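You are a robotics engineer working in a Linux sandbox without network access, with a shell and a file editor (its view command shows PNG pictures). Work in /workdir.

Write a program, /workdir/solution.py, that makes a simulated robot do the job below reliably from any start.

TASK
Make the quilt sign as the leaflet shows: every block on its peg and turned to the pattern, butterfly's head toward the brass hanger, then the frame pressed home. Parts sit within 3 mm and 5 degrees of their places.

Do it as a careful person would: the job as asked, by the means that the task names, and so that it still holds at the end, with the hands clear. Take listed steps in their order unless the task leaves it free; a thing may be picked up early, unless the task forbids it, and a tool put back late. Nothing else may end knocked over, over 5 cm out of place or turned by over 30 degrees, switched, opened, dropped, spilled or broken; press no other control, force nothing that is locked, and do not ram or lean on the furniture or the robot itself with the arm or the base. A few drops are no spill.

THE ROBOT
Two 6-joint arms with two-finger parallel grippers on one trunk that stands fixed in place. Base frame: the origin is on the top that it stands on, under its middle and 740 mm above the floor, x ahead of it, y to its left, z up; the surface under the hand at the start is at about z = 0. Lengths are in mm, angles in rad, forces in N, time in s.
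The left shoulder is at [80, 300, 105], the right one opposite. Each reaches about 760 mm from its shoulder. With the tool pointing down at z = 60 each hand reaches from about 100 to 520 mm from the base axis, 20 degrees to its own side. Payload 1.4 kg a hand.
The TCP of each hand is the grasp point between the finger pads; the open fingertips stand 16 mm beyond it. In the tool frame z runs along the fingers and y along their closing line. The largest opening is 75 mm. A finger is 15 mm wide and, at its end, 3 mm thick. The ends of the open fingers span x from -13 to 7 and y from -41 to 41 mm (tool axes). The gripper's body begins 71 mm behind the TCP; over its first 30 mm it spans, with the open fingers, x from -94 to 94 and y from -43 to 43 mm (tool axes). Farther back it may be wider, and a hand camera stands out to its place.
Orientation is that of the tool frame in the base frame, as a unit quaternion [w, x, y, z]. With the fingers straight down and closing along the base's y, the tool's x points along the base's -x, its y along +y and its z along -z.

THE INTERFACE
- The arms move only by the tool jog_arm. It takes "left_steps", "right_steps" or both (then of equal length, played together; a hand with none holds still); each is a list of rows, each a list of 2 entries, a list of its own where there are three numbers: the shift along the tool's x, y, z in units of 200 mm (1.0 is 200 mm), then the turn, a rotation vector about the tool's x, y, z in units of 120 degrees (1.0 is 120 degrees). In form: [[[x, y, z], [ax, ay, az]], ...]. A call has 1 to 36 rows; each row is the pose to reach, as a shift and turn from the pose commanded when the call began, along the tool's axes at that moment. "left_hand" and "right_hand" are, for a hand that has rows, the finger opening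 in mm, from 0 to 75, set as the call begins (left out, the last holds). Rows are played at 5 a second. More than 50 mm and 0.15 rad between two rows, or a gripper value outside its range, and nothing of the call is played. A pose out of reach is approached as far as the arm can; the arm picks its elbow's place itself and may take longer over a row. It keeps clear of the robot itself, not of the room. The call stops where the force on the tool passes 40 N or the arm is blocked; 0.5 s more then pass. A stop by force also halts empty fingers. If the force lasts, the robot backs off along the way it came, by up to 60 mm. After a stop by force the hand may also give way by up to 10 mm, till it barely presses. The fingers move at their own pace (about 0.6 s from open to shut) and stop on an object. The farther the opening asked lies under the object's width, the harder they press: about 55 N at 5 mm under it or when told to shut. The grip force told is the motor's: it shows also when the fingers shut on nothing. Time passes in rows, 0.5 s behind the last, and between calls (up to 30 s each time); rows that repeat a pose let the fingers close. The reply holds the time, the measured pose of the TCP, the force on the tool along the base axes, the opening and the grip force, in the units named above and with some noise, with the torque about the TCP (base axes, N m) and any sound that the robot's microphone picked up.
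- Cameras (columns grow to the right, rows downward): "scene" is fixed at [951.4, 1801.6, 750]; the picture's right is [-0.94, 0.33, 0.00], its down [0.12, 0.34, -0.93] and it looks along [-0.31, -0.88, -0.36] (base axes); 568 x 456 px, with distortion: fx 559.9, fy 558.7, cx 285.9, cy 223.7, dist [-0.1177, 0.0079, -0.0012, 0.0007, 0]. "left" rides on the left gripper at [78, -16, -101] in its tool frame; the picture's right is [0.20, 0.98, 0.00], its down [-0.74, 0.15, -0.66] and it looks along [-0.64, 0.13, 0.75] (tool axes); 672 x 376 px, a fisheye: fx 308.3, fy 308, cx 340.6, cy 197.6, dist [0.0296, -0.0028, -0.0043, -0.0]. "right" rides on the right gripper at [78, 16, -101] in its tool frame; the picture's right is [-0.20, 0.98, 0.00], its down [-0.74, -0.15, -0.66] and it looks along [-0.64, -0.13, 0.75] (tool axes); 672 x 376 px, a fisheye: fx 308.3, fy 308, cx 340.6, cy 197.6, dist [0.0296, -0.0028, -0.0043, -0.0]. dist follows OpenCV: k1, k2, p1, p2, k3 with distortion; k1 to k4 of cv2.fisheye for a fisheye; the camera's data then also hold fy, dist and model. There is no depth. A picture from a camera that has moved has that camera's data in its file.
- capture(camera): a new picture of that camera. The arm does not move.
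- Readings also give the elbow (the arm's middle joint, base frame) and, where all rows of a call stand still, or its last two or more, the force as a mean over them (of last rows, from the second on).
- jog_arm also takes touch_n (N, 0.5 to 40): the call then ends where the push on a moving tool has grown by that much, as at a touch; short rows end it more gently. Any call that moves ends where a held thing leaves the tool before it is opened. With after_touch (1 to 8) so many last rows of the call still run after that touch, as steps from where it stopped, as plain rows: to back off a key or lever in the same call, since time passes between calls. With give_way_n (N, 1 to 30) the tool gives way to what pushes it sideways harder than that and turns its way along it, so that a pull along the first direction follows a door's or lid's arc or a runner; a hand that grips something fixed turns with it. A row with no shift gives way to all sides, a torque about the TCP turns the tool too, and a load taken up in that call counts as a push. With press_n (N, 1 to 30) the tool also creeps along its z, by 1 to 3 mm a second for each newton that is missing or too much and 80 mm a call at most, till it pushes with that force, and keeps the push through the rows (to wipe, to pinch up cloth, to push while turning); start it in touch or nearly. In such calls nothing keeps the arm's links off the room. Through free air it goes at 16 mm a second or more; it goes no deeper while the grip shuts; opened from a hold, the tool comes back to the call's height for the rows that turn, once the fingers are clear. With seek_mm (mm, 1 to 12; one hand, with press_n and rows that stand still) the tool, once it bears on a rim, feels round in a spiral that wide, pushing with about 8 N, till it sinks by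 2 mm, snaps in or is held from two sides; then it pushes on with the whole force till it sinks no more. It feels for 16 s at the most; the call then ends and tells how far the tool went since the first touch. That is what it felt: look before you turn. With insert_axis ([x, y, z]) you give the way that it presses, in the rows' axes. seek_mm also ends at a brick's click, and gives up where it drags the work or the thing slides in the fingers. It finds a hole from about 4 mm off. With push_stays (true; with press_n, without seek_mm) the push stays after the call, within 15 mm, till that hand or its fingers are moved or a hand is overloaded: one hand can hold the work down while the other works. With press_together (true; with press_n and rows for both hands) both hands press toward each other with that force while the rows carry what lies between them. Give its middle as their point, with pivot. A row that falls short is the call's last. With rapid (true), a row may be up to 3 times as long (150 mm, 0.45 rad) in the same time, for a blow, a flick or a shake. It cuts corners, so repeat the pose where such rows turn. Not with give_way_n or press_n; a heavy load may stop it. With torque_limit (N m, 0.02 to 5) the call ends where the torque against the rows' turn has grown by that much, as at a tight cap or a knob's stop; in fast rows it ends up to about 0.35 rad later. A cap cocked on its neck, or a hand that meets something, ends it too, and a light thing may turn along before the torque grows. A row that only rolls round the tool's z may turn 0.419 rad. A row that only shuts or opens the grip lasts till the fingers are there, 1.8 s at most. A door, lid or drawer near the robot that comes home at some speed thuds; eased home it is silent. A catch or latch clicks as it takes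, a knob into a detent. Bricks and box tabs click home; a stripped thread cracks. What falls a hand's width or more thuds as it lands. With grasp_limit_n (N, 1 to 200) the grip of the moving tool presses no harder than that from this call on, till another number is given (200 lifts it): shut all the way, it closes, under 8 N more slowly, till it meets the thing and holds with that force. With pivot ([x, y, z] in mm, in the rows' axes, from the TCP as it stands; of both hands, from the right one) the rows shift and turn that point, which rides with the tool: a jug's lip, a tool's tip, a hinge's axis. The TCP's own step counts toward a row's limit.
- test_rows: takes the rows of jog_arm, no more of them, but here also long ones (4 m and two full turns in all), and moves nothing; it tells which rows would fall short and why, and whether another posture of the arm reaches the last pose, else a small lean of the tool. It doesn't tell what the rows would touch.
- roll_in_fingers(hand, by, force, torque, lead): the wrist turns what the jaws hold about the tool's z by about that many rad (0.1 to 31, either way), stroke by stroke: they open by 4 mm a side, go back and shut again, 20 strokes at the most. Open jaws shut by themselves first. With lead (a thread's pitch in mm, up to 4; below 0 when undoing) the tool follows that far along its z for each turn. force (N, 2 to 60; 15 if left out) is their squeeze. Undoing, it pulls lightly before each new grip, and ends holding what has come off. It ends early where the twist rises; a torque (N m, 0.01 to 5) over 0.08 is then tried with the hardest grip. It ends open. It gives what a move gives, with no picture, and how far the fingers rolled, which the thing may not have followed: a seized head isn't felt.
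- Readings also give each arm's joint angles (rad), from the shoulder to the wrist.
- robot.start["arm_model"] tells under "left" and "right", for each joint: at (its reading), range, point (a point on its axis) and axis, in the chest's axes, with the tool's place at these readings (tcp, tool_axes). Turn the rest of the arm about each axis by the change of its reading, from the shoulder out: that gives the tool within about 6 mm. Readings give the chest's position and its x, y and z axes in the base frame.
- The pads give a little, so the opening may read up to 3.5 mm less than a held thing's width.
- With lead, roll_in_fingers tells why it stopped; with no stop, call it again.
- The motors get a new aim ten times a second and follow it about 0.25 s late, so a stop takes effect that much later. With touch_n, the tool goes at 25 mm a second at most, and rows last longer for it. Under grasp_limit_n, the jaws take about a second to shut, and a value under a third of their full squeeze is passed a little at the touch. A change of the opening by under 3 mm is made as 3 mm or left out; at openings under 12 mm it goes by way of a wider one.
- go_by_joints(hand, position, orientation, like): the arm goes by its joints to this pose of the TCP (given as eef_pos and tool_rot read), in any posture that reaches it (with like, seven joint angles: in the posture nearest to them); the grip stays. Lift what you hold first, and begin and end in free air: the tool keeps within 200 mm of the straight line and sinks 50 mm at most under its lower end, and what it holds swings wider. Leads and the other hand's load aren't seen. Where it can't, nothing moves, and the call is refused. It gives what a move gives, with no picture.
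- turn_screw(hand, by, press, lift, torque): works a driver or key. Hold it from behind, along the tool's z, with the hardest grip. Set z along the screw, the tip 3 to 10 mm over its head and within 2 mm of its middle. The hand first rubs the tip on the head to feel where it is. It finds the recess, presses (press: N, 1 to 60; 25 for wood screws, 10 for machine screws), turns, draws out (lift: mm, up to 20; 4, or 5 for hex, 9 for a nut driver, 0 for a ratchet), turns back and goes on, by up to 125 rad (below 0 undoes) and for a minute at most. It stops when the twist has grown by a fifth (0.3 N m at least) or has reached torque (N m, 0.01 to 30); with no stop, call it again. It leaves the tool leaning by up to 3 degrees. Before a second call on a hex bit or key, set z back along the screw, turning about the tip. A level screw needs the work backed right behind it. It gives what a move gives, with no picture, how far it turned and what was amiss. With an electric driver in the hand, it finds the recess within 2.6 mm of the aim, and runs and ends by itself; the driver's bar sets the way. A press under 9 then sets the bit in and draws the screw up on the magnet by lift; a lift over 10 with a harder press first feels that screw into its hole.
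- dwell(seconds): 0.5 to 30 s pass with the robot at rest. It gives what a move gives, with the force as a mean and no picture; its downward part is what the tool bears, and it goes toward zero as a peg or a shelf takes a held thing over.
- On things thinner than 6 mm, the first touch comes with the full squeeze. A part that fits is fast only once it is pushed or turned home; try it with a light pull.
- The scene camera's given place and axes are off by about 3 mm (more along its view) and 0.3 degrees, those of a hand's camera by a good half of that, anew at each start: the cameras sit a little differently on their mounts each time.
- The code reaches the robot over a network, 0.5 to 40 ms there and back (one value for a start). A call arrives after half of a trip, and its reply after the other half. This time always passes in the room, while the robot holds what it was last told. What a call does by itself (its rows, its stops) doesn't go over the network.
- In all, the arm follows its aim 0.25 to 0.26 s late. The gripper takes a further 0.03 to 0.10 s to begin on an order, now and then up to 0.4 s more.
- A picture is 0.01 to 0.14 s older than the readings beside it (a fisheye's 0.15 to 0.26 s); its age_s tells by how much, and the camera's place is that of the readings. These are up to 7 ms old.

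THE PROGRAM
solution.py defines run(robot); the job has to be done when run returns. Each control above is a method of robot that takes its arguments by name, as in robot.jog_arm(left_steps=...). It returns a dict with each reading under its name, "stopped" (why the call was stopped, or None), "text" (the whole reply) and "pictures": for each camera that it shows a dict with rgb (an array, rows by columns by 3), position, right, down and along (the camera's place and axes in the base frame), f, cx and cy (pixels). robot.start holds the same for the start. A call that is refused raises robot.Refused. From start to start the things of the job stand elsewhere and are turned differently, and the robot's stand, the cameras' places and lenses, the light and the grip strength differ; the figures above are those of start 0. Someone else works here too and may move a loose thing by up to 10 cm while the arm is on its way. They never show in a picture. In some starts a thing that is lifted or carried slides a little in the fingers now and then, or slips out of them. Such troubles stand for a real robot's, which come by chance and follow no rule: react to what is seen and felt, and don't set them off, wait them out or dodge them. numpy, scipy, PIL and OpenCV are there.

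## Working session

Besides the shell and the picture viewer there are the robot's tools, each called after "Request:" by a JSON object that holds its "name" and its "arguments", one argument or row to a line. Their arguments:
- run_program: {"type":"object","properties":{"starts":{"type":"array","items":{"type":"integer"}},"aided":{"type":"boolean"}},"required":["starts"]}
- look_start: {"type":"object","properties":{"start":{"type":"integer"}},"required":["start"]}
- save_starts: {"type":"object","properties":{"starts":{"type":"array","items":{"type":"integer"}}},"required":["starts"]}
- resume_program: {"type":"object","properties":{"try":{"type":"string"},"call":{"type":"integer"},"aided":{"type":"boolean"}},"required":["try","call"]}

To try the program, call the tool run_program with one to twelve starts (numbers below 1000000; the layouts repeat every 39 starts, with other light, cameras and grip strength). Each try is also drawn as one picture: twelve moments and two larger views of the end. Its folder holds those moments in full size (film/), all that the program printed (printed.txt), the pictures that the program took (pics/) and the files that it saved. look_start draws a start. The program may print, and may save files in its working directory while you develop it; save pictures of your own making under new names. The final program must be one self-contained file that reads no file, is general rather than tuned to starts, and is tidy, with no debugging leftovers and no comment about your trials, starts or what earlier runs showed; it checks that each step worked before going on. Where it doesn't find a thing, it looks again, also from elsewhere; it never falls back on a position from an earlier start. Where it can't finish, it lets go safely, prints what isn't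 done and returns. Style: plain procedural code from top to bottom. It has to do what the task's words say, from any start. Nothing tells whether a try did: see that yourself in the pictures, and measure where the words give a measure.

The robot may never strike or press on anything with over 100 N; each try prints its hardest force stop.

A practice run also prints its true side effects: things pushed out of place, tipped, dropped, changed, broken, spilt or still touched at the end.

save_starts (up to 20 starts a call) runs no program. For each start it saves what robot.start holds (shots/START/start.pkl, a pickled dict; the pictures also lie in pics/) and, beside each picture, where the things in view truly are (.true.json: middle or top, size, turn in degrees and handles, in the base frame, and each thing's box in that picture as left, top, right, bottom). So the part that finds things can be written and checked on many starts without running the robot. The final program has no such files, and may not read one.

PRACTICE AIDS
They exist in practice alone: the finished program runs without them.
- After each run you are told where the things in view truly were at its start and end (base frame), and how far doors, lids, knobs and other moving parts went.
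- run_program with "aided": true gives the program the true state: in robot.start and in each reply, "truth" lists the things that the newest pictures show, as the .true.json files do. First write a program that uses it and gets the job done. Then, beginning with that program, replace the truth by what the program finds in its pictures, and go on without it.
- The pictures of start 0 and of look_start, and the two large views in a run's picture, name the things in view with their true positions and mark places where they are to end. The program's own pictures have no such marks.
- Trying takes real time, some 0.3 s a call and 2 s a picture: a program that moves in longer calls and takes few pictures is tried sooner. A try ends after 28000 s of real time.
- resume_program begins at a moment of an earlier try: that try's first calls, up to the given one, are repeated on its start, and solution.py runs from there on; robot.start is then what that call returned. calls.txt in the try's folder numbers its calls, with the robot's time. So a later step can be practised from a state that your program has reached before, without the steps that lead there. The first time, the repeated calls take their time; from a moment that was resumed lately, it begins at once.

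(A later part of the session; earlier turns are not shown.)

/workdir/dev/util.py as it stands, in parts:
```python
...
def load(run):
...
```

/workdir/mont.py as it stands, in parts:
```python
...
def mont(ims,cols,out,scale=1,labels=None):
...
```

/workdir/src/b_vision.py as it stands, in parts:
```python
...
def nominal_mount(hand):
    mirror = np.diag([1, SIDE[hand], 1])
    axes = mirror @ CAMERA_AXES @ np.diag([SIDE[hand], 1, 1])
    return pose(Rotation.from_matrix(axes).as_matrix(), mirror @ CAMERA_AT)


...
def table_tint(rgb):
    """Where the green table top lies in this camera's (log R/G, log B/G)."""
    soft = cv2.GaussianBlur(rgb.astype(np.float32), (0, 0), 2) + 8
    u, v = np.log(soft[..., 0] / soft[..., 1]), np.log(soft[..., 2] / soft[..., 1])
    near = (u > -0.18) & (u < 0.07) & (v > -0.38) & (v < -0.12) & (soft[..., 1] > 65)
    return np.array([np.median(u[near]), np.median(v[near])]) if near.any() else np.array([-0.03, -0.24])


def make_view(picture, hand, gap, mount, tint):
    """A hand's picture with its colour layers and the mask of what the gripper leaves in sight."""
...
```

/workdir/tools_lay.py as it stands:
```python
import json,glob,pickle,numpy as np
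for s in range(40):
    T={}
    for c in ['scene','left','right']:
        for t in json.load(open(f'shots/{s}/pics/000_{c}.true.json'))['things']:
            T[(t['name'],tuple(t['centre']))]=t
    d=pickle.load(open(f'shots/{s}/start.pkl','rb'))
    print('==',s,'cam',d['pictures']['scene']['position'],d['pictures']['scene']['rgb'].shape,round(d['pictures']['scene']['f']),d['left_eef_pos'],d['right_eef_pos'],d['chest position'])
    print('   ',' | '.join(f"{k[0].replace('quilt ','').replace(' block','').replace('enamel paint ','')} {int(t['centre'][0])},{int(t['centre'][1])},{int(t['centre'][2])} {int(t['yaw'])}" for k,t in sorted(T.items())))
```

```bash
cd /workdir && cat src/b_vision.py
```

```text
# ---------------------------------------------------------------- pictures

def project(view, points):
    """Pixels of points that are given in the frame of a fisheye camera."""
    k = view["dist"]
    r = np.hypot(points[..., 0], points[..., 1]) + 1e-9
    t = np.arctan2(r, points[..., 2])
    t2 = np.minimum(t * t, 2.5)
    scale = t * (1 + t2 * (k[0] + t2 * (k[1] + t2 * (k[2] + t2 * k[3])))) / r
    return np.stack([view["cx"] + view["f"] * scale * points[..., 0],
                     view["cy"] + view["fy"] * scale * points[..., 1]], -1)


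def rays(view, pixels):
    k = view["dist"]
    x, y = (pixels[..., 0] - view["cx"]) / view["f"], (pixels[..., 1] - view["cy"]) / view["fy"]
    d = np.hypot(x, y) + 1e-9
    t = d
    for _ in range(6):
        t2 = t * t
        t = d / (1 + t2 * (k[0] + t2 * (k[1] + t2 * (k[2] + t2 * k[3]))))
    return np.stack([np.sin(t) * x / d, np.sin(t) * y / d, np.cos(t)], -1)


def sample(image, pixels):
    grid = pixels.reshape(len(pixels), -1, 2).astype(np.float32)
    values = cv2.remap(image, grid[..., 0], grid[..., 1], cv2.INTER_LINEAR)
    return values.reshape(pixels.shape[:-1] + image.shape[2:])


def nominal_mount(hand):
    mirror = np.diag([1, SIDE[hand], 1])
    axes = mirror @ CAMERA_AXES @ np.diag([SIDE[hand], 1, 1])
    return pose(Rotation.from_matrix(axes).as_matrix(), mirror @ CAMERA_AT)


def finger_outlines(hand, gap):
    return (FINGER_OUTLINES + np.array([[[0, -gap / 2, 0]], [[0, gap / 2, 0]]])) * [1, SIDE[hand], 1]


def table_tint(rgb):
    """Where the green table top lies in this camera's (log R/G, log B/G)."""
    soft = cv2.GaussianBlur(rgb.astype(np.float32), (0, 0), 2) + 8
    u, v = np.log(soft[..., 0] / soft[..., 1]), np.log(soft[..., 2] / soft[..., 1])
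    near = (u > -0.18) & (u < 0.07) & (v > -0.38) & (v < -0.12) & (soft[..., 1] > 65)
    return np.array([np.median(u[near]), np.median(v[near])]) if near.any() else np.array([-0.03, -0.24])


def make_view(picture, hand, gap, mount, tint):
    """A hand's picture with its colour layers and the mask of what the gripper leaves in sight."""
    view = {key: picture[key] for key in ("f", "fy", "cx", "cy", "dist")}
    view["image"] = picture["rgb"].astype(np.float32)
    soft = cv2.GaussianBlur(view["image"], (0, 0), 0.9) + 8
    u = np.log(soft[..., 0] / soft[..., 1]) - tint[0]
    v = np.log(soft[..., 2] / soft[..., 1]) - tint[1]
    light = soft.max(2)
    layers = {"red": (u > 0.42) & (v > 0.02 - 0.25 * (u - 0.42)) & (light > 70),
              "green": (u < -0.17) & (v < 0.0) & (light > 45),
              "blue": (v > 0.46) & (light > 70),
              "butterfly": (v < -0.42 - 0.2 * np.maximum(u, 0)) & (light > 70),
              "table": (u > -0.12) & (u < 0.07) & (abs(v) < 0.13) & (light > 55),
              "wood": (u > 0.11) & (u < 0.7) & (v < 0.15) & (v > -0.5)}
    view.update({name: layer.astype(np.float32) for name, layer in layers.items()})
    view.update(redness=u.astype(np.float32), blueness=v.astype(np.float32), light=light)
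    height, width = light.shape
    clear = np.zeros((height, width), np.uint8)
    cv2.circle(clear, (round(view["cx"]), round(view["cy"])), round(1.07 * view["f"]), 1, -1)
    clear[[0, -1]] = clear[:, [0, -1]] = 0
    body = np.array([[8, -25 - gap / 2, -66], [8, 25 + gap / 2, -66]])
    for outline in list(finger_outlines(hand, gap)) + [body]:
        steps = np.linspace(0, len(outline) - 1, 30)
        dense = np.stack([np.interp(steps, np.arange(len(outline)), c) for c in outline.T], -1)
        pixels = project(view, apply(inverse(mount), dense))
        pixels = np.vstack([[pixels[0, 0], height], pixels, [pixels[-1, 0], height]])
        cv2.fillPoly(clear, [np.round(pixels).astype(np.int32)], 0)
    view["clear"] = cv2.erode(clear, np.ones((7, 7), np.uint8)).astype(np.float32)
    return view


# ---------------------------------------------------------------- fitting edge models to a picture

# What the inner side of an edge looks like against the outer one, as weights of log R, G and B.
ANY, LIGHTER, DARKER = (0, 0, 0), (1, 1, 1), (-1, -1, -1)
CONTRAST = {"red": (1, -1, 0), "green": (-1, 1, 0), "blue": (-1, 0, 1), "butterfly": LIGHTER}


def edge(a, b, count, contrast, weight=1.0, margin=0.1):
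    """Points along an edge as rows: place, direction, contrast, weight. Its inner side lies to the left."""
    a, b = np.array(a, float), np.array(b, float)
    places = a + np.linspace(margin, 1 - margin, count)[:, None] * (b - a)
    rest = np.r_[(b - a) / np.linalg.norm(b - a), contrast, weight]
    return np.hstack([places, np.tile(rest, (count, 1))])


def moved_edges(T, edges):
    return np.hstack([apply(T, edges[:, :3]), edges[:, 3:6] @ T[:3, :3].T, edges[:, 6:]])


def box(T, half, top):
    return T @ flat(0, 0, top / 2), np.array([half, half, top / 2]) if np.isscalar(half) else np.r_[half, top / 2]


def unhidden(edges, eye, boxes):
    """The edge points that none of the boxes covers from this eye point."""
    keep = np.ones(len(edges), bool)
    for T, half in boxes:
        start = apply(inverse(T), eye)
        way = apply(inverse(T), edges[:, :3]) - start + 1e-9
        low, high = (-half - 1.2 - start) / way, (half + 1.2 - start) / way
        enter, leave = np.minimum(low, high).max(1), np.maximum(low, high).min(1)
        keep &= ~((enter < leave) & (enter < 1) & (leave > 0))
    return edges[keep]


def block_edges(kind, eye):
    h, top = BLOCK_HALF, BLOCK_TOP
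    parts = []
    if kind != "butterfly":
        parts.append(edge([-h, h, top], [h, -h, top], 14, DARKER))
    facing = [(eye @ turn(2, k * QUARTER))[0] - h for k in range(4)]
    for k in range(4):
        contrast = CONTRAST[kind] if k < 2 else LIGHTER
        side = [edge([h, -h, top], [h, h, top], 10, contrast)]
        if facing[k] > 0.25 * eye[2]:
            side.append(edge([h, -h, 0], [h, h, 0], 8, ANY, 0.3))
            if facing[(k + 1) % 4] < 0:
                side.append(edge([h, h, 0], [h, h, top], 3, ANY, 0.3, 0.25))
            if facing[k - 1] < 0:
                side.append(edge([h, -h, top], [h, -h, 0], 3, ANY, 0.3, 0.25))
        parts.append(moved_edges(flat(0, 0, 0, k * QUARTER), np.vstack(side)))
    return np.vstack(parts)


def peg_edges(eye):
    corners = np.array([[x * half, y * half, z] for x in (-1, 1) for y in (-1, 1) for half, z in
                        ((PEG_HALF, FIELD_TOP), (PEG_HALF, PEG_SHOULDER), (PEG_TIP_HALF, PEG_TOP))])
    seen = (corners - eye)[:, :2] / (eye[2] - corners[:, 2:])
    hull = cv2.convexHull(seen.astype(np.float32), returnPoints=False)[:, 0]
    pairs = [(corners[i], corners[j]) for i, j in zip(hull, np.roll(hull, -1))]
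    return np.vstack([edge(a, b, 3, DARKER, margin=0.25) for a, b in pairs if np.linalg.norm(a - b) > 9])


def board_edges(placed, eye):
    """The board's rim, its bare pegs and the blocks on it; placed maps slots to their blocks' poses."""
    rim = edge([BOARD_HALF, -55, RIM_TOP], [BOARD_HALF, 55, RIM_TOP], 20, LIGHTER, 0.7, 0.0)
    parts = [moved_edges(flat(0, 0, 0, k * QUARTER), rim) for k in range(4)]
    for slot in PATTERN:
        if slot not in placed:
            T = flat(slot[0] * PITCH, slot[1] * PITCH, 0)
            parts.append(moved_edges(T, peg_edges(eye - T[:3, 3])))
    boxes = {slot: box(T, BLOCK_HALF, BLOCK_TOP) for slot, T in placed.items()}
    parts = [unhidden(np.vstack(parts), eye, boxes.values())]
    for slot, T in placed.items():
        own = moved_edges(T, block_edges(PATTERN[slot][0], apply(inverse(T), eye)))
        own[:, 9] *= 0.3
        parts.append(unhidden(own, eye, [b for other, b in boxes.items() if other != slot]))
    return np.vstack(parts)


def frame_edges(eye):
    a, b, top = FRAME_HALF, FRAME_INNER, FRAME_TOP
    parts = []
    for k in range(4):
        along = (eye @ turn(2, k * QUARTER))[0]
        side = [edge([a, -a, top], [a, a, top], 24, LIGHTER if along > a + 10 else (1, -1, 0), margin=0.04),
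                edge([b, b, top], [b, -b, top], 20, LIGHTER if along < b - 10 else (1, -1, 0), margin=0.05)]
        if along > a + 0.15 * eye[2]:
            side.append(edge([a, -a, 0], [a, a, 0], 16, DARKER, 0.4))
        parts.append(moved_edges(flat(0, 0, 0, k * QUARTER), np.vstack(side)))
    return np.vstack(parts)


def find_edges(view, edges, reach_mm, mask=True):
    """For edge points in the camera's frame: which are in sight, which were found, and where."""
    pixels = project(view, edges[:, :3])
    along = project(view, edges[:, :3] + 0.01 * edges[:, 3:6]) - pixels
    along /= np.linalg.norm(along, axis=1)[:, None] + 1e-12
    inward = np.c_[along[:, 1], -along[:, 0]]
    reach = np.clip(reach_mm * view["f"] / np.linalg.norm(edges[:, :3], axis=1), 1.5, 16)[:, None]
    offsets = np.arange(-np.ceil(reach.max()) - 3, np.ceil(reach.max()) + 3.1, 0.5)
    lines = pixels[:, None] + offsets[:, None] * inward[:, None]
    colours = sum(sample(view["image"], lines + k * along[:, None]) for k in (-1, 0, 1)) / 3
    slope = 2 * np.linalg.norm(ndimage.gaussian_filter1d(colours, 1.4, axis=1, order=1), axis=2)
    logs = np.log(colours + 8)
    agrees = np.einsum("nsc,nc->ns", np.roll(logs, -3, 1) - np.roll(logs, 3, 1), edges[:, 6:9]) >= 0
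    clear = sample(view["clear"], lines) > 0.5 if mask else np.ones(slope.shape, bool)
    peak = (slope > np.roll(slope, 1, 1)) & (slope >= np.roll(slope, -1, 1)) & (slope > 7)
    score = np.sqrt(slope) * np.exp(-0.5 * (offsets / reach) ** 2) * (peak & agrees & clear & (abs(offsets) <= reach))
    rows, best = np.arange(len(edges)), score.argmax(1).clip(1, len(offsets) - 2)
    before, at, after = slope[rows, best - 1], slope[rows, best], slope[rows, best + 1]
    shift = offsets[best] + 0.25 * np.clip((before - after) / (before - 2 * at + after - 1e-9), -2, 2)
    return clear[:, len(offsets) // 2], score[rows, best] > 0, pixels + shift[:, None] * inward, inward


def fit_model(view, model, guess, prior, reaches, boxes=(), mask=True):
    """Refines a thing's pose in the camera's frame. model(eye) gives its edges, boxes may hide some.
    Gives the pose, what the picture tells of it, and the share and number of edge points that fit."""
    T, info, share, count = guess, np.zeros((6, 6)), 0.0, 0
    for reach in reaches:
        edges = model(inverse(T)[:3, 3])
        edges = unhidden(edges, inverse(T)[:3, 3], [(inverse(T) @ B, half) for B, half in boxes])
        if len(edges) < 6:
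            return {"pose": guess, "info": info * 0, "share": 0.0, "count": 0}
        in_sight, found, pixels, inward = find_edges(view, moved_edges(T, edges), reach, mask)
        points = edges[:, :3]
        scale = np.maximum(0.5, 0.3 * reach * view["f"] / np.linalg.norm(apply(T, points), axis=1))
        nudges = [from_step(step) for step in np.eye(6) * 1e-4]
        for _ in range(4):
            errors = np.array([((project(view, apply(T @ N, points)) - pixels) * inward).sum(1)
                               for N in [np.eye(4)] + nudges])
            J = (errors[1:] - errors[0]).T / 1e-4
            weights = edges[:, 9] * found * in_sight / (1 + (errors[0] / scale) ** 2) / 0.4 ** 2
            info = J.T @ (weights[:, None] * J)
            pull = J.T @ (weights * errors[0]) + prior @ to_step(inverse(guess) @ T)
            T = T @ from_step(-np.linalg.solve(info + prior, pull))
        fits = found & in_sight & (abs(errors[0]) < 0.9)
        share, count = edges[fits, 9].sum() / max(edges[in_sight, 9].sum(), 1e-9), int(fits.sum())
    return {"pose": T, "info": info, "share": share, "count": count}


def measure_mount(view, hand, gap):
    """The camera's true place on the hand, from where it sees the open fingers."""
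    parts = []
    for outline, sense in zip(finger_outlines(hand, gap), (-SIDE[hand], SIDE[hand])):
        for k, count in ((1, 12), (2, 8), (4, 3), (5, 14)):
            parts.append(edge(*outline[k:k + 2][::sense], count, DARKER))
        parts.append(edge(*outline[3:5][::sense], 2, DARKER, margin=0.4))
    fit = fit_model(view, lambda eye: np.vstack(parts), inverse(nominal_mount(hand)), spread(3, 3, 0.05, 0.05),
                    (4, 2, 1, 0.6), mask=False)
    return inverse(fit["pose"]), fit["share"]


# ---------------------------------------------------------------- finding things in top views

def top_view(view, camera, layers, centre, half, cell, z):
    """The named layers as seen from above on the plane at z, and where that plane is in sight."""
    steps = np.arange(-half, half + cell / 2, cell)
    x, y = np.meshgrid(centre[0] + steps, centre[1] + steps)
    points = apply(inverse(camera), np.stack([x, y, np.full(x.shape, z)], -1))
    pixels = project(view, points)
    return np.stack([sample(view[name], pixels) for name in layers], -1), sample(view["clear"], pixels)


def best_match(image, shape, size, centre, cell, yaws):
    """The score and pose with which the weights shape(x, y) fit a top view best."""
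    steps = np.arange(-(size // cell), size // cell + 1) * cell
    x, y = np.meshgrid(steps, steps)
    best = (-np.inf, None)
    for yaw in yaws:
        c, s = np.cos(yaw), np.sin(yaw)
        weights = shape(c * x + s * y, c * y - s * x).astype(np.float32)
        scores = cv2.matchTemplate(image.astype(np.float32), weights / abs(weights).sum(), cv2.TM_CCORR)
        row, column = np.unravel_index(scores.argmax(), scores.shape)
        if scores[row, column] > best[0]:
            shift = (np.array([column, row]) - (len(scores) - 1) / 2) * cell
            best = (scores[row, column], flat(centre[0] + shift[0], centre[1] + shift[1], 0, yaw))
    return best


def triangle_shape(x, y):
    depth = np.minimum(BLOCK_HALF - np.maximum(x, y), (x + y) / np.sqrt(2))
    return np.where(depth > 0, 1.0, -1.0 * ((depth > -7) & (np.hypot(x, y) < 40)))


def wings(x, y):
    upper = np.hypot((0.74 * (abs(x) - 12) + 0.67 * (y - 8)) / 11.5, (0.74 * (y - 8) - 0.67 * (abs(x) - 12)) / 6.5)
    return (upper < 1) | (np.hypot((abs(x) - 9) / 6.3, (y + 10) / 7.3) < 1) | ((abs(x) < 2) & (abs(y + 1) < 10))


def butterfly_shape(x, y):
    square = np.maximum(abs(x), abs(y))
    return np.where(square < BLOCK_HALF, 1.0 - 2.0 * wings(x, y), -0.3 * (square < BLOCK_HALF + 6))


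def on_top(view, T, layer, keep):
    """Samples of a layer on the part keep(x, y) of a block's top, as far as it is in sight."""
    x, y = (a.ravel() for a in np.meshgrid(*[np.arange(-21, 22, 2.0)] * 2))
    pixels = project(view, apply(T, np.c_[x, y, np.full(len(x), BLOCK_TOP)][keep(x, y)]))
    return sample(view[layer], pixels)[sample(view["clear"], pixels) > 0.5]


def face_score(view, T, kind):
    """From -1 to 1: how well the top of a block at this pose shows the kind's pattern, turned that way."""
    if kind == "butterfly":
        painted = on_top(view, T, kind, lambda x, y: ~wings(x, y) & (wings(x, -y) | wings(y, x) | wings(y, -x)))
        plain = on_top(view, T, kind, lambda x, y: wings(x, y) & ~(wings(x, -y) & wings(y, x) & wings(y, -x)))
    else:
        painted = on_top(view, T, kind, lambda x, y: x + y > 5)
        plain = on_top(view, T, kind, lambda x, y: x + y < -5)
    return painted.mean() - plain.mean() if min(len(painted), len(plain)) > 20 else 0.0


def table_around(view, T, half):
    """The share of bare table in a ring around a thing."""
    angles = np.arange(0, 2 * np.pi, 0.1)
    ring = np.c_[np.cos(angles), np.sin(angles), 0 * angles]
    ring *= (half + 7) / abs(ring).max(1)[:, None]
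    ring = unhidden(ring, inverse(T)[:3, 3], [box(np.eye(4), half, BLOCK_TOP)])
    pixels = project(view, apply(T, ring))
    values = sample(view["table"], pixels)[sample(view["clear"], pixels) > 0.5]
    return values.mean() if len(values) > 5 else 0.0


def fit_block(view, kind, guess, prior, reaches=(4, 2.5, 1.2, 0.7), boxes=()):
    fit = fit_model(view, lambda eye: block_edges(kind, eye), guess, prior, reaches, boxes)
    fit.update(kind=kind, face=face_score(view, fit["pose"], kind), range=np.linalg.norm(fit["pose"][:3, 3]))
    return fit


def find_blocks(view, camera, prior, base_z=0.0, near=None):
    """The blocks that lie face up at this height, each as a fit with its pose in the camera's frame."""
    found = []
    for kind in ("butterfly", "red", "green", "blue"):
        mask = (view[kind] * view["clear"] > 0.5).astype(np.uint8)
        if kind == "butterfly":
            mask = cv2.morphologyEx(mask, cv2.MORPH_CLOSE, np.ones((5, 5), np.uint8))
        _, _, stats, middles = cv2.connectedComponentsWithStats(mask)
        for area, middle in zip(stats[1:, 4], middles[1:]):
            ray = camera[:3, :3] @ rays(view, middle)
            if area < 30 or ray[2] > -0.3:
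                continue
            distance = (base_z + BLOCK_TOP - camera[2, 3]) / ray[2]
            centre = camera[:3, 3] + distance * ray
            size = area * (distance / view["f"]) ** 2 / -ray[2]
            if not 350 < size < (6000 if kind == "butterfly" else 2600) or distance > 750:
                continue
            if near is not None and np.hypot(*(centre[:2] - near[0])) > near[1]:
                continue
            layer, clear = top_view(view, camera, [kind], centre, 70, 2, base_z + BLOCK_TOP)
            shape = butterfly_shape if kind == "butterfly" else triangle_shape
            score, T = best_match((2 * layer[..., 0] - 1) * clear, shape, 42, centre, 2, np.arange(0, 360, 5) * DEG)
            if score < 0.35:
                continue
            fit = fit_block(view, kind, inverse(camera) @ flat(0, 0, base_z) @ T, prior)
            fit.update(match=score, table=table_around(view, fit["pose"], BLOCK_HALF))
            known = any(np.linalg.norm((fit["pose"] - other["pose"])[:3, 3]) < 35 for other in found)
            if fit["share"] > 0.75 and fit["count"] >= 28 and fit["face"] > (0.25 if kind == "butterfly" else 0.7) and not known:
                found.append(fit)
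    return found
```

```bash
cd /workdir && cat dev/util.py dev/lib.py dev/logwrap.py dev/base0.py dev/kin0.py; cat solution.py | tail -70
```

```text
import pickle,numpy as np,cv2,sys
sys.path.insert(0,'/workdir')
from mont import mont
from scipy.spatial.transform import Rotation as Rot
np.set_printoptions(precision=2,suppress=True,linewidth=200)
def load(run):
    import glob
    d=glob.glob(f'/workdir/runs/{run:03d}_*')[0] if isinstance(run,int) else run
    out=[]
    with open(d+'/log.pkl','rb') as f:
        while True:
            try: out.append(pickle.load(f))
            except (EOFError,pickle.UnpicklingError): break
    return out
def shot(s): return pickle.load(open(f'/workdir/shots/{s}/start.pkl','rb'))
import glob,sys
from util import *
for _f in sorted(glob.glob('/workdir/src/*.py')): exec(compile(open(_f).read(),_f,'exec'))
def campose(pic):
    return pose(Rotation.from_matrix(np.array([pic['right'],pic['down'],pic['along']]).T).as_matrix(),pic['position'])
def draw(view,items,k=2,mask=True):
    im=cv2.resize(view['image'].astype(np.uint8)[...,::-1],None,fx=k,fy=k,interpolation=cv2.INTER_CUBIC)
    if mask:
        c,_=cv2.findContours(cv2.resize(view['clear'].astype(np.uint8),None,fx=k,fy=k,interpolation=0),cv2.RETR_LIST,cv2.CHAIN_APPROX_NONE); cv2.drawContours(im,c,-1,(255,128,0),1)
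    for it in items:
        T,model=it[:2]; e=model(inverse(T)[:3,3])
        if len(it)>2: e=unhidden(e,inverse(T)[:3,3],[(inverse(T)@B,h) for B,h in it[2]])
        if not len(e): continue
        ins,found,px,n=find_edges(view,moved_edges(T,e),0.6,mask)
        pr=project(view,apply(T,e[:,:3])); ok=found&(np.linalg.norm(pr-px,axis=1)<0.9)
        for p,a,b in zip(pr,ins,ok):
            if a: cv2.circle(im,(int((p[0]+.5)*k),int((p[1]+.5)*k)),1,(0,255,0) if b else (255,0,255),-1)
    return im

import pickle as _pk, time as _tm
class _Log:
    def __init__(self, robot):
        self._r = robot; self.start = robot.start; self.Refused = robot.Refused; self._n = 0
        self._f = open('log.pkl', 'wb'); self._put('start', {}, robot.start)
    def _put(self, name, kw, r):
        _pk.dump((self._n, name, kw, r), self._f); self._f.flush(); self._n += 1
    def note(self, name, data):
        _pk.dump((self._n - 1, 'note:' + name, {}, data), self._f); self._f.flush()
    def __getattr__(self, name):
        fn = getattr(self._r, name)
        def call(**kw):
            r = fn(**kw); self._put(name, kw, r); return r
        return call
import numpy as np, cv2, time
from scipy.spatial.transform import Rotation as Rot
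np.set_printoptions(precision=2,suppress=True,linewidth=160)
DOWN=np.diag([-1.,1,-1])
def rz(a): return Rot.from_rotvec([0,0,a]).as_matrix()
def ry(a): return Rot.from_rotvec([0,a,0]).as_matrix()
def tool(yaw,tilt=0): return rz(np.radians(yaw))@ry(-np.radians(tilt))@DOWN
def quat(R):
    q=Rot.from_matrix(R).as_quat(); return [float(q[3]),float(q[0]),float(q[1]),float(q[2])]
def meas(r,h):
    q=r[h+'_tool_rot']; return np.array(r[h+'_eef_pos'],float),Rot.from_quat([q[1],q[2],q[3],q[0]]).as_matrix()
CMD={}
def rep(r,h,tag=''):
    p,R=meas(r,h); P,Q=CMD[h]
    print(tag,'t',r['clock'],'p',p,'err',p-P,'rot',np.degrees(Rot.from_matrix(R@Q.T).as_rotvec()),'F',r[h+'_ft_force'],'gap',r[h+'_finger_gap'],r[h+'_finger_force'],'q',r[h+'_joint angles'],r['stopped'],list(r.get('pictures',{})))
def goj(robot,h,p,R):
    r=robot.go_by_joints(hand=h,position=[float(x) for x in p],orientation=quat(R)); CMD[h]=(np.array(p,float),R); rep(r,h,'goj'); return r
def jog(robot,h,p,R=None,step=25,hold=1,**kw):
    P,Q=CMD[h]; p=np.array(p,float)
    if R is None: R=Q
    d=Q.T@(p-P); w=Rot.from_matrix(Q.T@R).as_rotvec()
    n=int(max(1,np.ceil(np.linalg.norm(d)/step),np.ceil(np.linalg.norm(w)/0.14)))
    rows=[[(d*k/n/200).tolist(),(w*k/n/np.radians(120)).tolist()] for k in range(1,n+1)]
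    rows+=[rows[-1]]*hold
    r=robot.jog_arm(**{h+'_steps':rows},**kw); CMD[h]=(p,R); rep(r,h,'jog'); return r
def rx(a): return Rot.from_rotvec([a,0,0]).as_matrix()
def fkq(h,q):
    s=1 if h=='left' else -1
    A=rz(-s*q[0]); p=np.array([60,300*s,104.9])+A@[20,0,0]
    A=A@ry(q[1]); p=p+A@[0,0,264]
    A=A@ry(q[2]-np.pi/2); p=p+A@[245,0,60]
    A=A@ry(q[3]-np.pi/2); p=p+A@[0,0,-74]
    A=A@rx(s*(q[4]-np.pi/2))@rz(s*q[5])@DOWN
    return p+A@[44,0,166.25],A
def ikq(h,p,R):
    s=1 if h=='left' else -1
    W=p-R@[44,0,166.25]-[60,300*s,104.9]; az=np.arctan2(W[1],W[0]); M=rz(-az)@R@DOWN
    pit=np.arctan2(M[0,2],M[2,2]); lat=np.arcsin(-M[1,2]); roll=np.arctan2(M[1,0],M[1,1])
    r=np.hypot(W[0],W[1])-20+74*np.sin(pit); z=W[2]+74*np.cos(pit); d=np.hypot(r,z); l2=np.hypot(245,60)
    q2=np.arctan2(r,z)-np.arccos((264**2+d*d-l2*l2)/(2*264*d)); q3=np.pi-np.arccos((264**2+l2*l2-d*d)/(2*264*l2))+np.arctan2(60,245)
    return np.array([-s*az,q2,q3,pit+np.pi-q2-q3,np.pi/2+s*lat,s*roll])
def qm(r,h): return np.delete(r[h+'_joint angles'],2)
def jq(robot,h,qs,**kw):
    P,Q=CMD[h]; rows=[]
    for q in qs:
        p,R=fkq(h,q); rows.append([(Q.T@(p-P)/200).tolist(),(Rot.from_matrix(Q.T@R).as_rotvec()/np.radians(120)).tolist()])
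    r=robot.jog_arm(**{h+'_steps':rows},**kw); CMD[h]=(p,R)
    print('jq',r['clock'],'err mrad',((qm(r,h)-q)*1000).round(0),'pos',meas(r,h)[0]-p,'F',r[h+'_ft_force'],r['stopped'] or '')
    return r
    if R is None: R=Q
    d=Q.T@(p-P); w=Rot.from_matrix(Q.T@R).as_rotvec()
    n=int(max(1,np.ceil(np.linalg.norm(d)/step),np.ceil(np.linalg.norm(w)/0.14)))
    rows=[[(d*k/n/200).tolist(),(w*k/n/np.radians(120)).tolist()] for k in range(1,n+1)]
    rows+=[rows[-1]]*hold
    r=robot.jog_arm(**{h+'_steps':rows},**kw); CMD[h]=(p,R); rep(r,h,'jog'); return r

import pickle as _pk, time as _tm
class _Log:
    def __init__(self, robot):
        self._r = robot; self.start = robot.start; self.Refused = robot.Refused; self._n = 0
        self._f = open('log.pkl', 'wb'); self._put('start', {}, robot.start)
    def _put(self, name, kw, r):
        _pk.dump((self._n, name, kw, r), self._f); self._f.flush(); self._n += 1
    def note(self, name, data):
        _pk.dump((self._n - 1, 'note:' + name, {}, data), self._f); self._f.flush()
    def __getattr__(self, name):
        fn = getattr(self._r, name)
        def call(**kw):
            r = fn(**kw); self._put(name, kw, r); return r
        return call
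def rx(a): return Rot.from_rotvec([a,0,0]).as_matrix()
def fkq(h,q):
    s=1 if h=='left' else -1
    A=rz(-s*q[0]); p=np.array([60,300*s,104.9])+A@[20,0,0]
    A=A@ry(q[1]); p=p+A@[0,0,264]
    A=A@ry(q[2]-np.pi/2); p=p+A@[245,0,60]
    A=A@ry(q[3]-np.pi/2); p=p+A@[0,0,-74]
    A=A@rx(s*(q[4]-np.pi/2))@rz(s*q[5])@DOWN
    return p+A@[44,0,166.25],A
def ikq(h,p,R):
    s=1 if h=='left' else -1
    W=p-R@[44,0,166.25]-[60,300*s,104.9]; az=np.arctan2(W[1],W[0]); M=rz(-az)@R@DOWN
    pit=np.arctan2(M[0,2],M[2,2]); lat=np.arcsin(-M[1,2]); roll=np.arctan2(M[1,0],M[1,1])
    r=np.hypot(W[0],W[1])-20+74*np.sin(pit); z=W[2]+74*np.cos(pit); d=np.hypot(r,z); l2=np.hypot(245,60)
    q2=np.arctan2(r,z)-np.arccos((264**2+d*d-l2*l2)/(2*264*d)); q3=np.pi-np.arccos((264**2+l2*l2-d*d)/(2*264*l2))+np.arctan2(60,245)
    return np.array([-s*az,q2,q3,pit+np.pi-q2-q3,np.pi/2+s*lat,s*roll])
def qm(r,h): return np.delete(r[h+'_joint angles'],2)
def jq(robot,h,qs,**kw):
    P,Q=CMD[h]; rows=[]
    for q in qs:
        p,R=fkq(h,q); rows.append([(Q.T@(p-P)/200).tolist(),(Rot.from_matrix(Q.T@R).as_rotvec()/np.radians(120)).tolist()])
    r=robot.jog_arm(**{h+'_steps':rows},**kw); CMD[h]=(p,R)
    print('jq',r['clock'],'err mrad',((qm(r,h)-q)*1000).round(0),'pos',meas(r,h)[0]-p,'F',r[h+'_ft_force'],r['stopped'] or '')
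    return r
def run(robot):
    robot=_Log(robot); rng=np.random.default_rng(1)
    tr=robot.start['truth']
    for h in ('left','right'):
        s=1 if h=='left' else -1
        for az in (-75,-40,-5,30):
            a=np.radians(s*az); p=np.array([60+210*np.cos(a),300*s+210*np.sin(a),170])
            r=goj(robot,h,p,tool(s*az,0)) if az==-75 else jog(robot,h,p,tool(s*az,0),hold=2)
            if az==-75: r=jog(robot,h,p,hold=2)
            robot.capture(camera=h); tr+=r.get('truth',[])
        b=[t for t in tr if 'board' in t['name']]
        b=np.array(b[0]['centre'][:2]) if b else np.array([368,197])
        d=b-[60,300*s]; az0=np.arctan2(d[1],d[0]); r0=min(np.linalg.norm(d),430)
        for k in range(12):
            while True:
                az=az0+rng.uniform(-.3,.3); rr=r0+rng.uniform(-110,20); z=rng.uniform(75,130)
                p=np.array([60+rr*np.cos(az),300*s+rr*np.sin(az),z])
                R=tool(np.degrees(az)+(-100+200*k/11),rng.choice([0,0,15,25]))
                q=ikq(h,p,R)
                if np.isfinite(q).all() and abs(q[3])<1.5 and abs(q[5])<2 and p[0]>150: break
            P=CMD[h][0]; Q=CMD[h][1]
            if k==0: jog(robot,h,(p+P)/2,tool(np.degrees(az)))
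            r=jog(robot,h,p,R,hold=2); robot.capture(camera=h)
        jog(robot,h,[60+250*np.cos(az0),300*s+250*np.sin(az0),150],tool(np.degrees(az0)))
        jog(robot,h,[300,340*s,160],tool(0))
```

```bash
cd /workdir && cat dev/t_blocks.py; cd dev; python3 -c "
from lib import *
L=load('/workdir/runs/006_start0')
for n,name,kw,r in L[:14]:
    print(n,name,list(r.keys())[:30] if n<4 else '')
print(L[0][3]['truth'][:3])
c=[r for n,name,kw,r in L if name=='capture'][0]
print({k:(v if k!='rgb' else v.shape) for k,v in c['pictures']['left'].items()})
print([t['name'] for t in c['truth']])
print(L[0][3]['arm_model']['left'])
"
```

```text
from lib import *
import json,time
ims=[];rows=[]
for s in range(40):
  for h in HANDS:
    d=shot(s); p=d['pictures'][h]; tint=table_tint(p['rgb']); t0=time.time()
    v=make_view(p,h,75,nominal_mount(h),tint); M,sh=measure_mount(v,h,75); v=make_view(p,h,75,M,tint)
    C=campose(p); F=find_blocks(v,C,spread(10,8,3,10))
    tr=[t for t in json.load(open(f'/workdir/shots/{s}/pics/000_{h}.true.json'))['things'] if 'block' in t['name']]
    o=[]
    for f in F:
        W=C@f['pose']; c=[t for t in tr if f['kind'] in t['name'] and np.hypot(*(W[:2,3]-t['centre'][:2]))<70]
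        c.sort(key=lambda t:np.hypot(*(W[:2,3]-t['centre'][:2])))
        e=np.degrees(wrap(yaw_of(W)-c[0]['yaw']*DEG)) if c else 999
        if abs(e)>12: print('BAD',s,h,f['kind'],W[:3,3],e,{k:round(float(f[k]),2) for k in('share','count','face','match','table','range')})
        else: rows.append([f[k] for k in('share','count','face','match','table','range')]+[f['kind']=='butterfly'])
    if s<3: print(s,h,(M-nominal_mount(h))[:3,3],sh,len(F),time.time()-t0)
    ims.append(draw(v,[(f['pose'],lambda e,k=f['kind']:block_edges(k,e)) for f in F],1))
rows=np.array(rows); print(len(rows)); print(np.percentile(rows[rows[:,-1]==0],[0,5,50,100],axis=0)); print(np.percentile(rows[rows[:,-1]==1],[0,5,50,100],axis=0))
mont(ims[0:6],3,'/workdir/v/a.png')
0 start ['stopped', 'text', 'clock', 'left_eef_pos', 'left_tool_rot', 'left_ft_force', 'left_wrist_torque', 'left_finger_gap', 'left_finger_force', 'left_joint angles', 'left_elbow', 'right_eef_pos', 'right_tool_rot', 'right_ft_force', 'right_wrist_torque', 'right_finger_gap', 'right_finger_force', 'right_joint angles', 'right_elbow', 'chest position', 'chest axes', 'truth', 'pictures', 'arm_model']
1 go_by_joints ['stopped', 'text', 'clock', 'left_eef_pos', 'left_tool_rot', 'left_ft_force', 'left_wrist_torque', 'left_finger_gap', 'left_finger_force', 'left_joint angles', 'left_elbow', 'right_eef_pos', 'right_tool_rot', 'right_ft_force', 'right_wrist_torque', 'right_finger_gap', 'right_finger_force', 'right_joint angles', 'right_elbow', 'chest position', 'chest axes', 'truth', 'pictures']
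2 jog_arm ['stopped', 'text', 'clock', 'left_eef_pos', 'left_tool_rot', 'left_ft_force', 'left_mean force', 'left_wrist_torque', 'left_finger_gap', 'left_finger_force', 'left_joint angles', 'left_elbow', 'right_eef_pos', 'right_tool_rot', 'right_ft_force', 'right_mean force', 'right_wrist_torque', 'right_finger_gap', 'right_finger_force', 'right_joint angles', 'right_elbow', "left joints allow a turn about the tool's z of", 'chest position', 'chest axes', 'truth', 'pictures']
3 capture ['stopped', 'text', 'taken', 'truth', 'pictures']
4 jog_arm 
5 capture 
6 jog_arm 
7 capture 
8 jog_arm 
9 capture 
10 jog_arm 
11 jog_arm 
12 capture 
13 jog_arm 
[{'name': 'blue quilt block', 'centre': [269.0, 356.0, 10.0], 'size': [48.0, 48.0, 20.0], 'yaw': -164.0, 'tilt': 0, 'foot_top_z': [0.0, 20.0]}, {'name': 'red quilt block', 'centre': [396.0, 350.0, 10.0], 'size': [48.0, 48.0, 20.0], 'yaw': 106.0, 'tilt': 0, 'foot_top_z': [0.0, 20.0]}, {'name': 'green quilt block', 'centre': [601.0, 285.0, 10.0], 'size': [48.0, 48.0, 20.0], 'yaw': -148.0, 'tilt': 0, 'foot_top_z': [0.0, 20.0]}]
{'position': array([ 80.5, 162.9, 269.2]), 'right': array([ 0.9 ,  0.45, -0.01]), 'down': array([ 0.34, -0.66,  0.67]), 'along': array([ 0.29, -0.6 , -0.74]), 'f': 308.3, 'cx': 340.6, 'cy': 197.6, 'fy': 308.0, 'dist': array([ 0.03, -0.  , -0.  , -0.  ]), 'model': 'fisheye', 'age_s': 0.153, 'rgb': (376, 672, 3)}
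['blue quilt block', 'red quilt block', 'green quilt block', 'red quilt block', 'butterfly block', 'red quilt block', 'green quilt block', 'red quilt block', 'blue quilt block', 'quilt sign frame', 'red enamel paint can', 'blue enamel paint can', 'quilt sign board', 'green enamel paint can', 'daisy spinner leaflet', 'clay pot']
{'at': [0.00873, 0.43825, 0.0, 1.32348, 1.41162, 1.5598, 0.01344], 'range': [[-2.58309, 3.01942], [-1.53589, 2.05949], [0.0, 0.0], [0.03491, 3.05433], [-1.53589, 1.53589], [0.03491, 3.10669], [-2.05949, 2.05949]], 'point': [[60.0, 300.0, -40.9], [80.0, 299.8, 0.0], [80.0, 299.8, 0.0], [192.0, 298.8, 239.1], [444.0, 296.6, 251.5], [481.1, 296.3, 176.3], [440.5, 296.3, 142.3]], 'axis': [[0.0, 0.0, -1.0], [0.0087, 1.0, 0.0], [0.0, 0.0, 0.0], [0.0087, 1.0, 0.0], [0.0087, 1.0, 0.0], [0.9995, -0.0087, -0.0317], [0.0318, 0.0107, 0.9994]], 'slides': [False, False, False, False, False, False, False], 'tcp': [392.3, 294.7, 12.7], 'tool_axes': [[-0.9995, -0.0047, 0.0319], [-0.0051, 0.9999, -0.0106], [-0.0318, -0.0107, -0.9994]]}
```

View /workdir/start0/pics/000_scene.png

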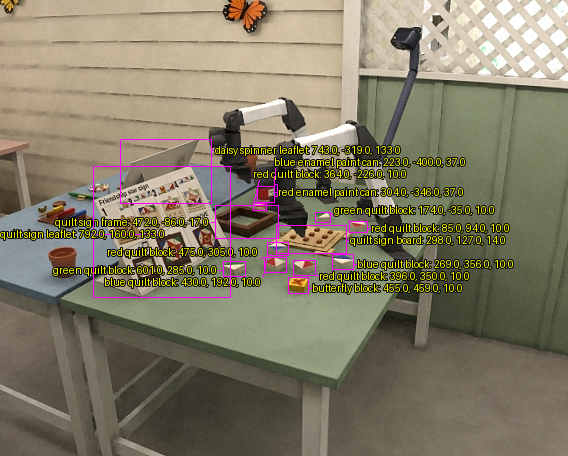

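```bash
cd /workdir/dev; python3 -c "
from lib import *
L=load('/workdir/runs/006_start0')
ims=[list(r['pictures'].values())[0]['rgb'][...,::-1] for n,name,kw,r in L if name=='capture']
print(len(ims))
mont([ims[i] for i in (0,1,2,3,4,8,12,16,17,18,19,24)],3,'/workdir/v/a.png')
"; cat ../mont.py; python3 ../tools_lay.py | head -20
```

```text
32
import cv2,numpy as np,sys,os
def mont(ims,cols,out,scale=1,labels=None):
    ims=[cv2.resize(i,None,fx=scale,fy=scale,interpolation=cv2.INTER_CUBIC if scale>1 else cv2.INTER_AREA) if scale!=1 else i.copy() for i in ims]
    H=max(i.shape[0] for i in ims); W=max(i.shape[1] for i in ims)
    rows=(len(ims)+cols-1)//cols
    o=np.zeros((rows*H,cols*W,3),np.uint8)
    for k,i in enumerate(ims):
        if labels: cv2.putText(i,str(labels[k]),(5,20),0,0.6,(255,255,0),2)
        o[k//cols*H:k//cols*H+i.shape[0],k%cols*W:k%cols*W+i.shape[1]]=i
    cv2.imwrite(out,o)
if __name__=='__main__':
    cols=int(sys.argv[1]); sc=float(sys.argv[2]); fs=sys.argv[3:]
    mont([cv2.imread(f) for f in fs],cols,'v/a.png',sc,[os.path.basename(f) for f in fs])Traceback (most recent call last):
  File "/workdir/dev/../tools_lay.py", line 5, in <module>
    for t in json.load(open(f'shots/{s}/pics/000_{c}.true.json'))['things']:
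                       ~~~~^^^^^^^^^^^^^^^^^^^^^^^^^^^^^^^^^^^^^
FileNotFoundError: [Errno 2] No such file or directory: 'shots/0/pics/000_scene.true.json'
```

View /workdir/v/a.png

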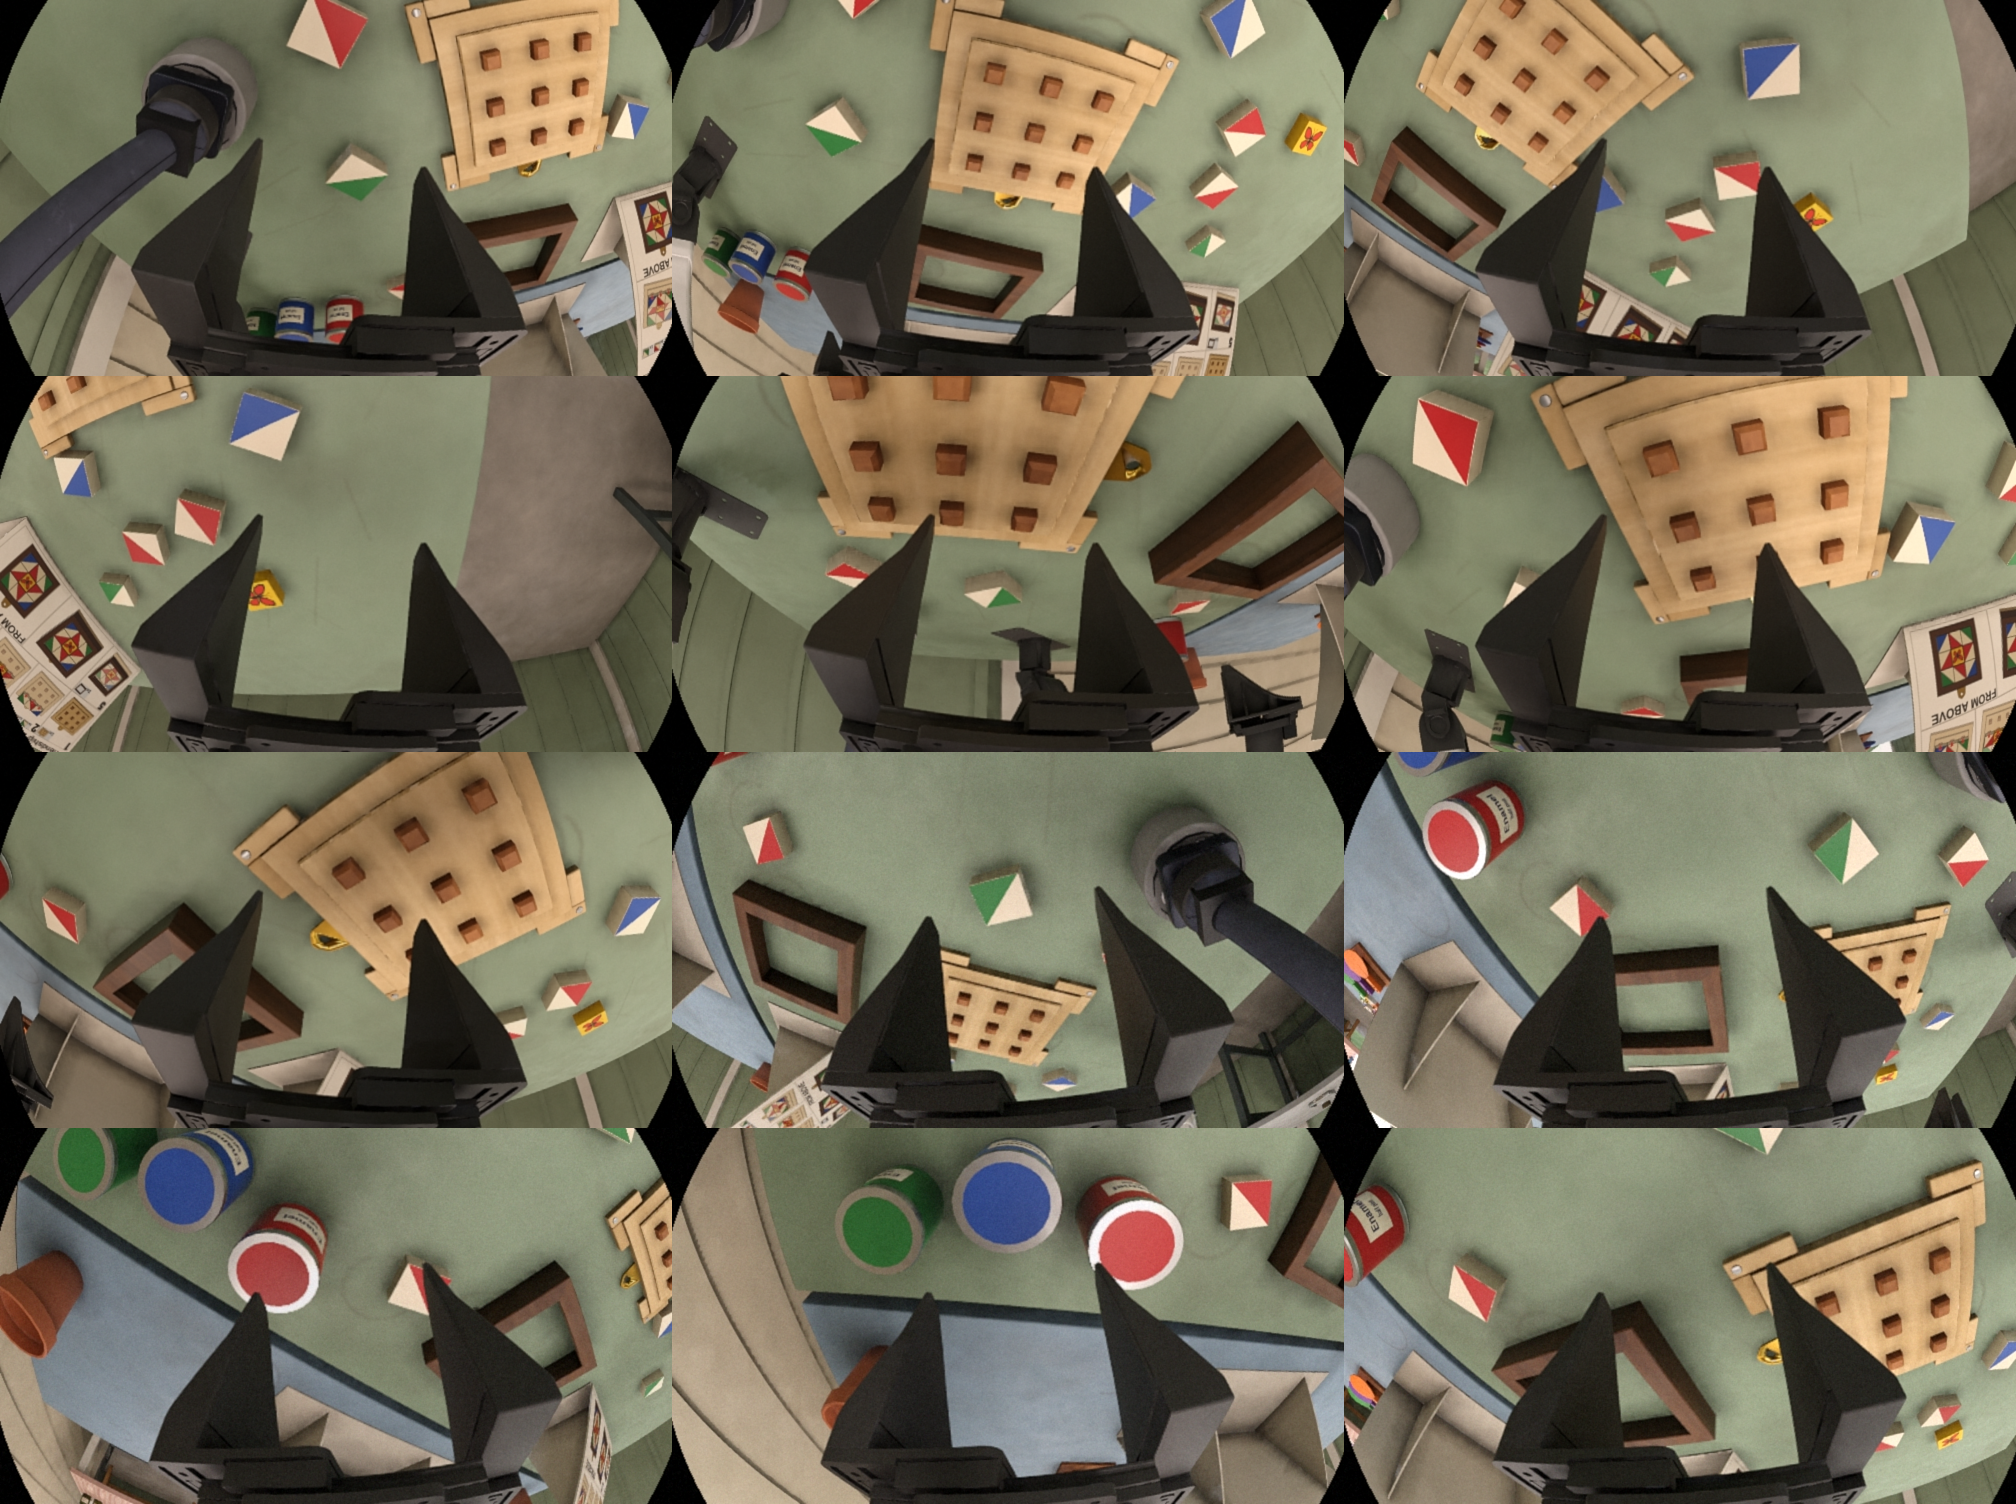

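```bash
cd /workdir/dev; cat > t_col.py <<'E'
from lib import *
ims=[]
for s,idx in ((0,1),(6,1),(12,2),(13,17),(39,17),(6,18)):
    L=load(f'/workdir/runs/006_start{s}')
    c=[r for n,name,kw,r in L if name=='capture'][idx]
    h=list(c['pictures'])[0]; p=c['pictures'][h]
    v=make_view(p,h,75,nominal_mount(h),table_tint(p['rgb']))
    u=np.clip(v['redness']/0.8*255,0,255).astype(np.uint8); w=np.clip((v['blueness']+0.6)/1.0*255,0,255).astype(np.uint8)
    ims+= [p['rgb'][...,::-1],cv2.applyColorMap(u,cv2.COLORMAP_JET),cv2.applyColorMap(w,cv2.COLORMAP_JET)]
mont(ims,3,'/workdir/v/a.png',0.8)
E
python3 t_col.py
```

```text
(no output)
```

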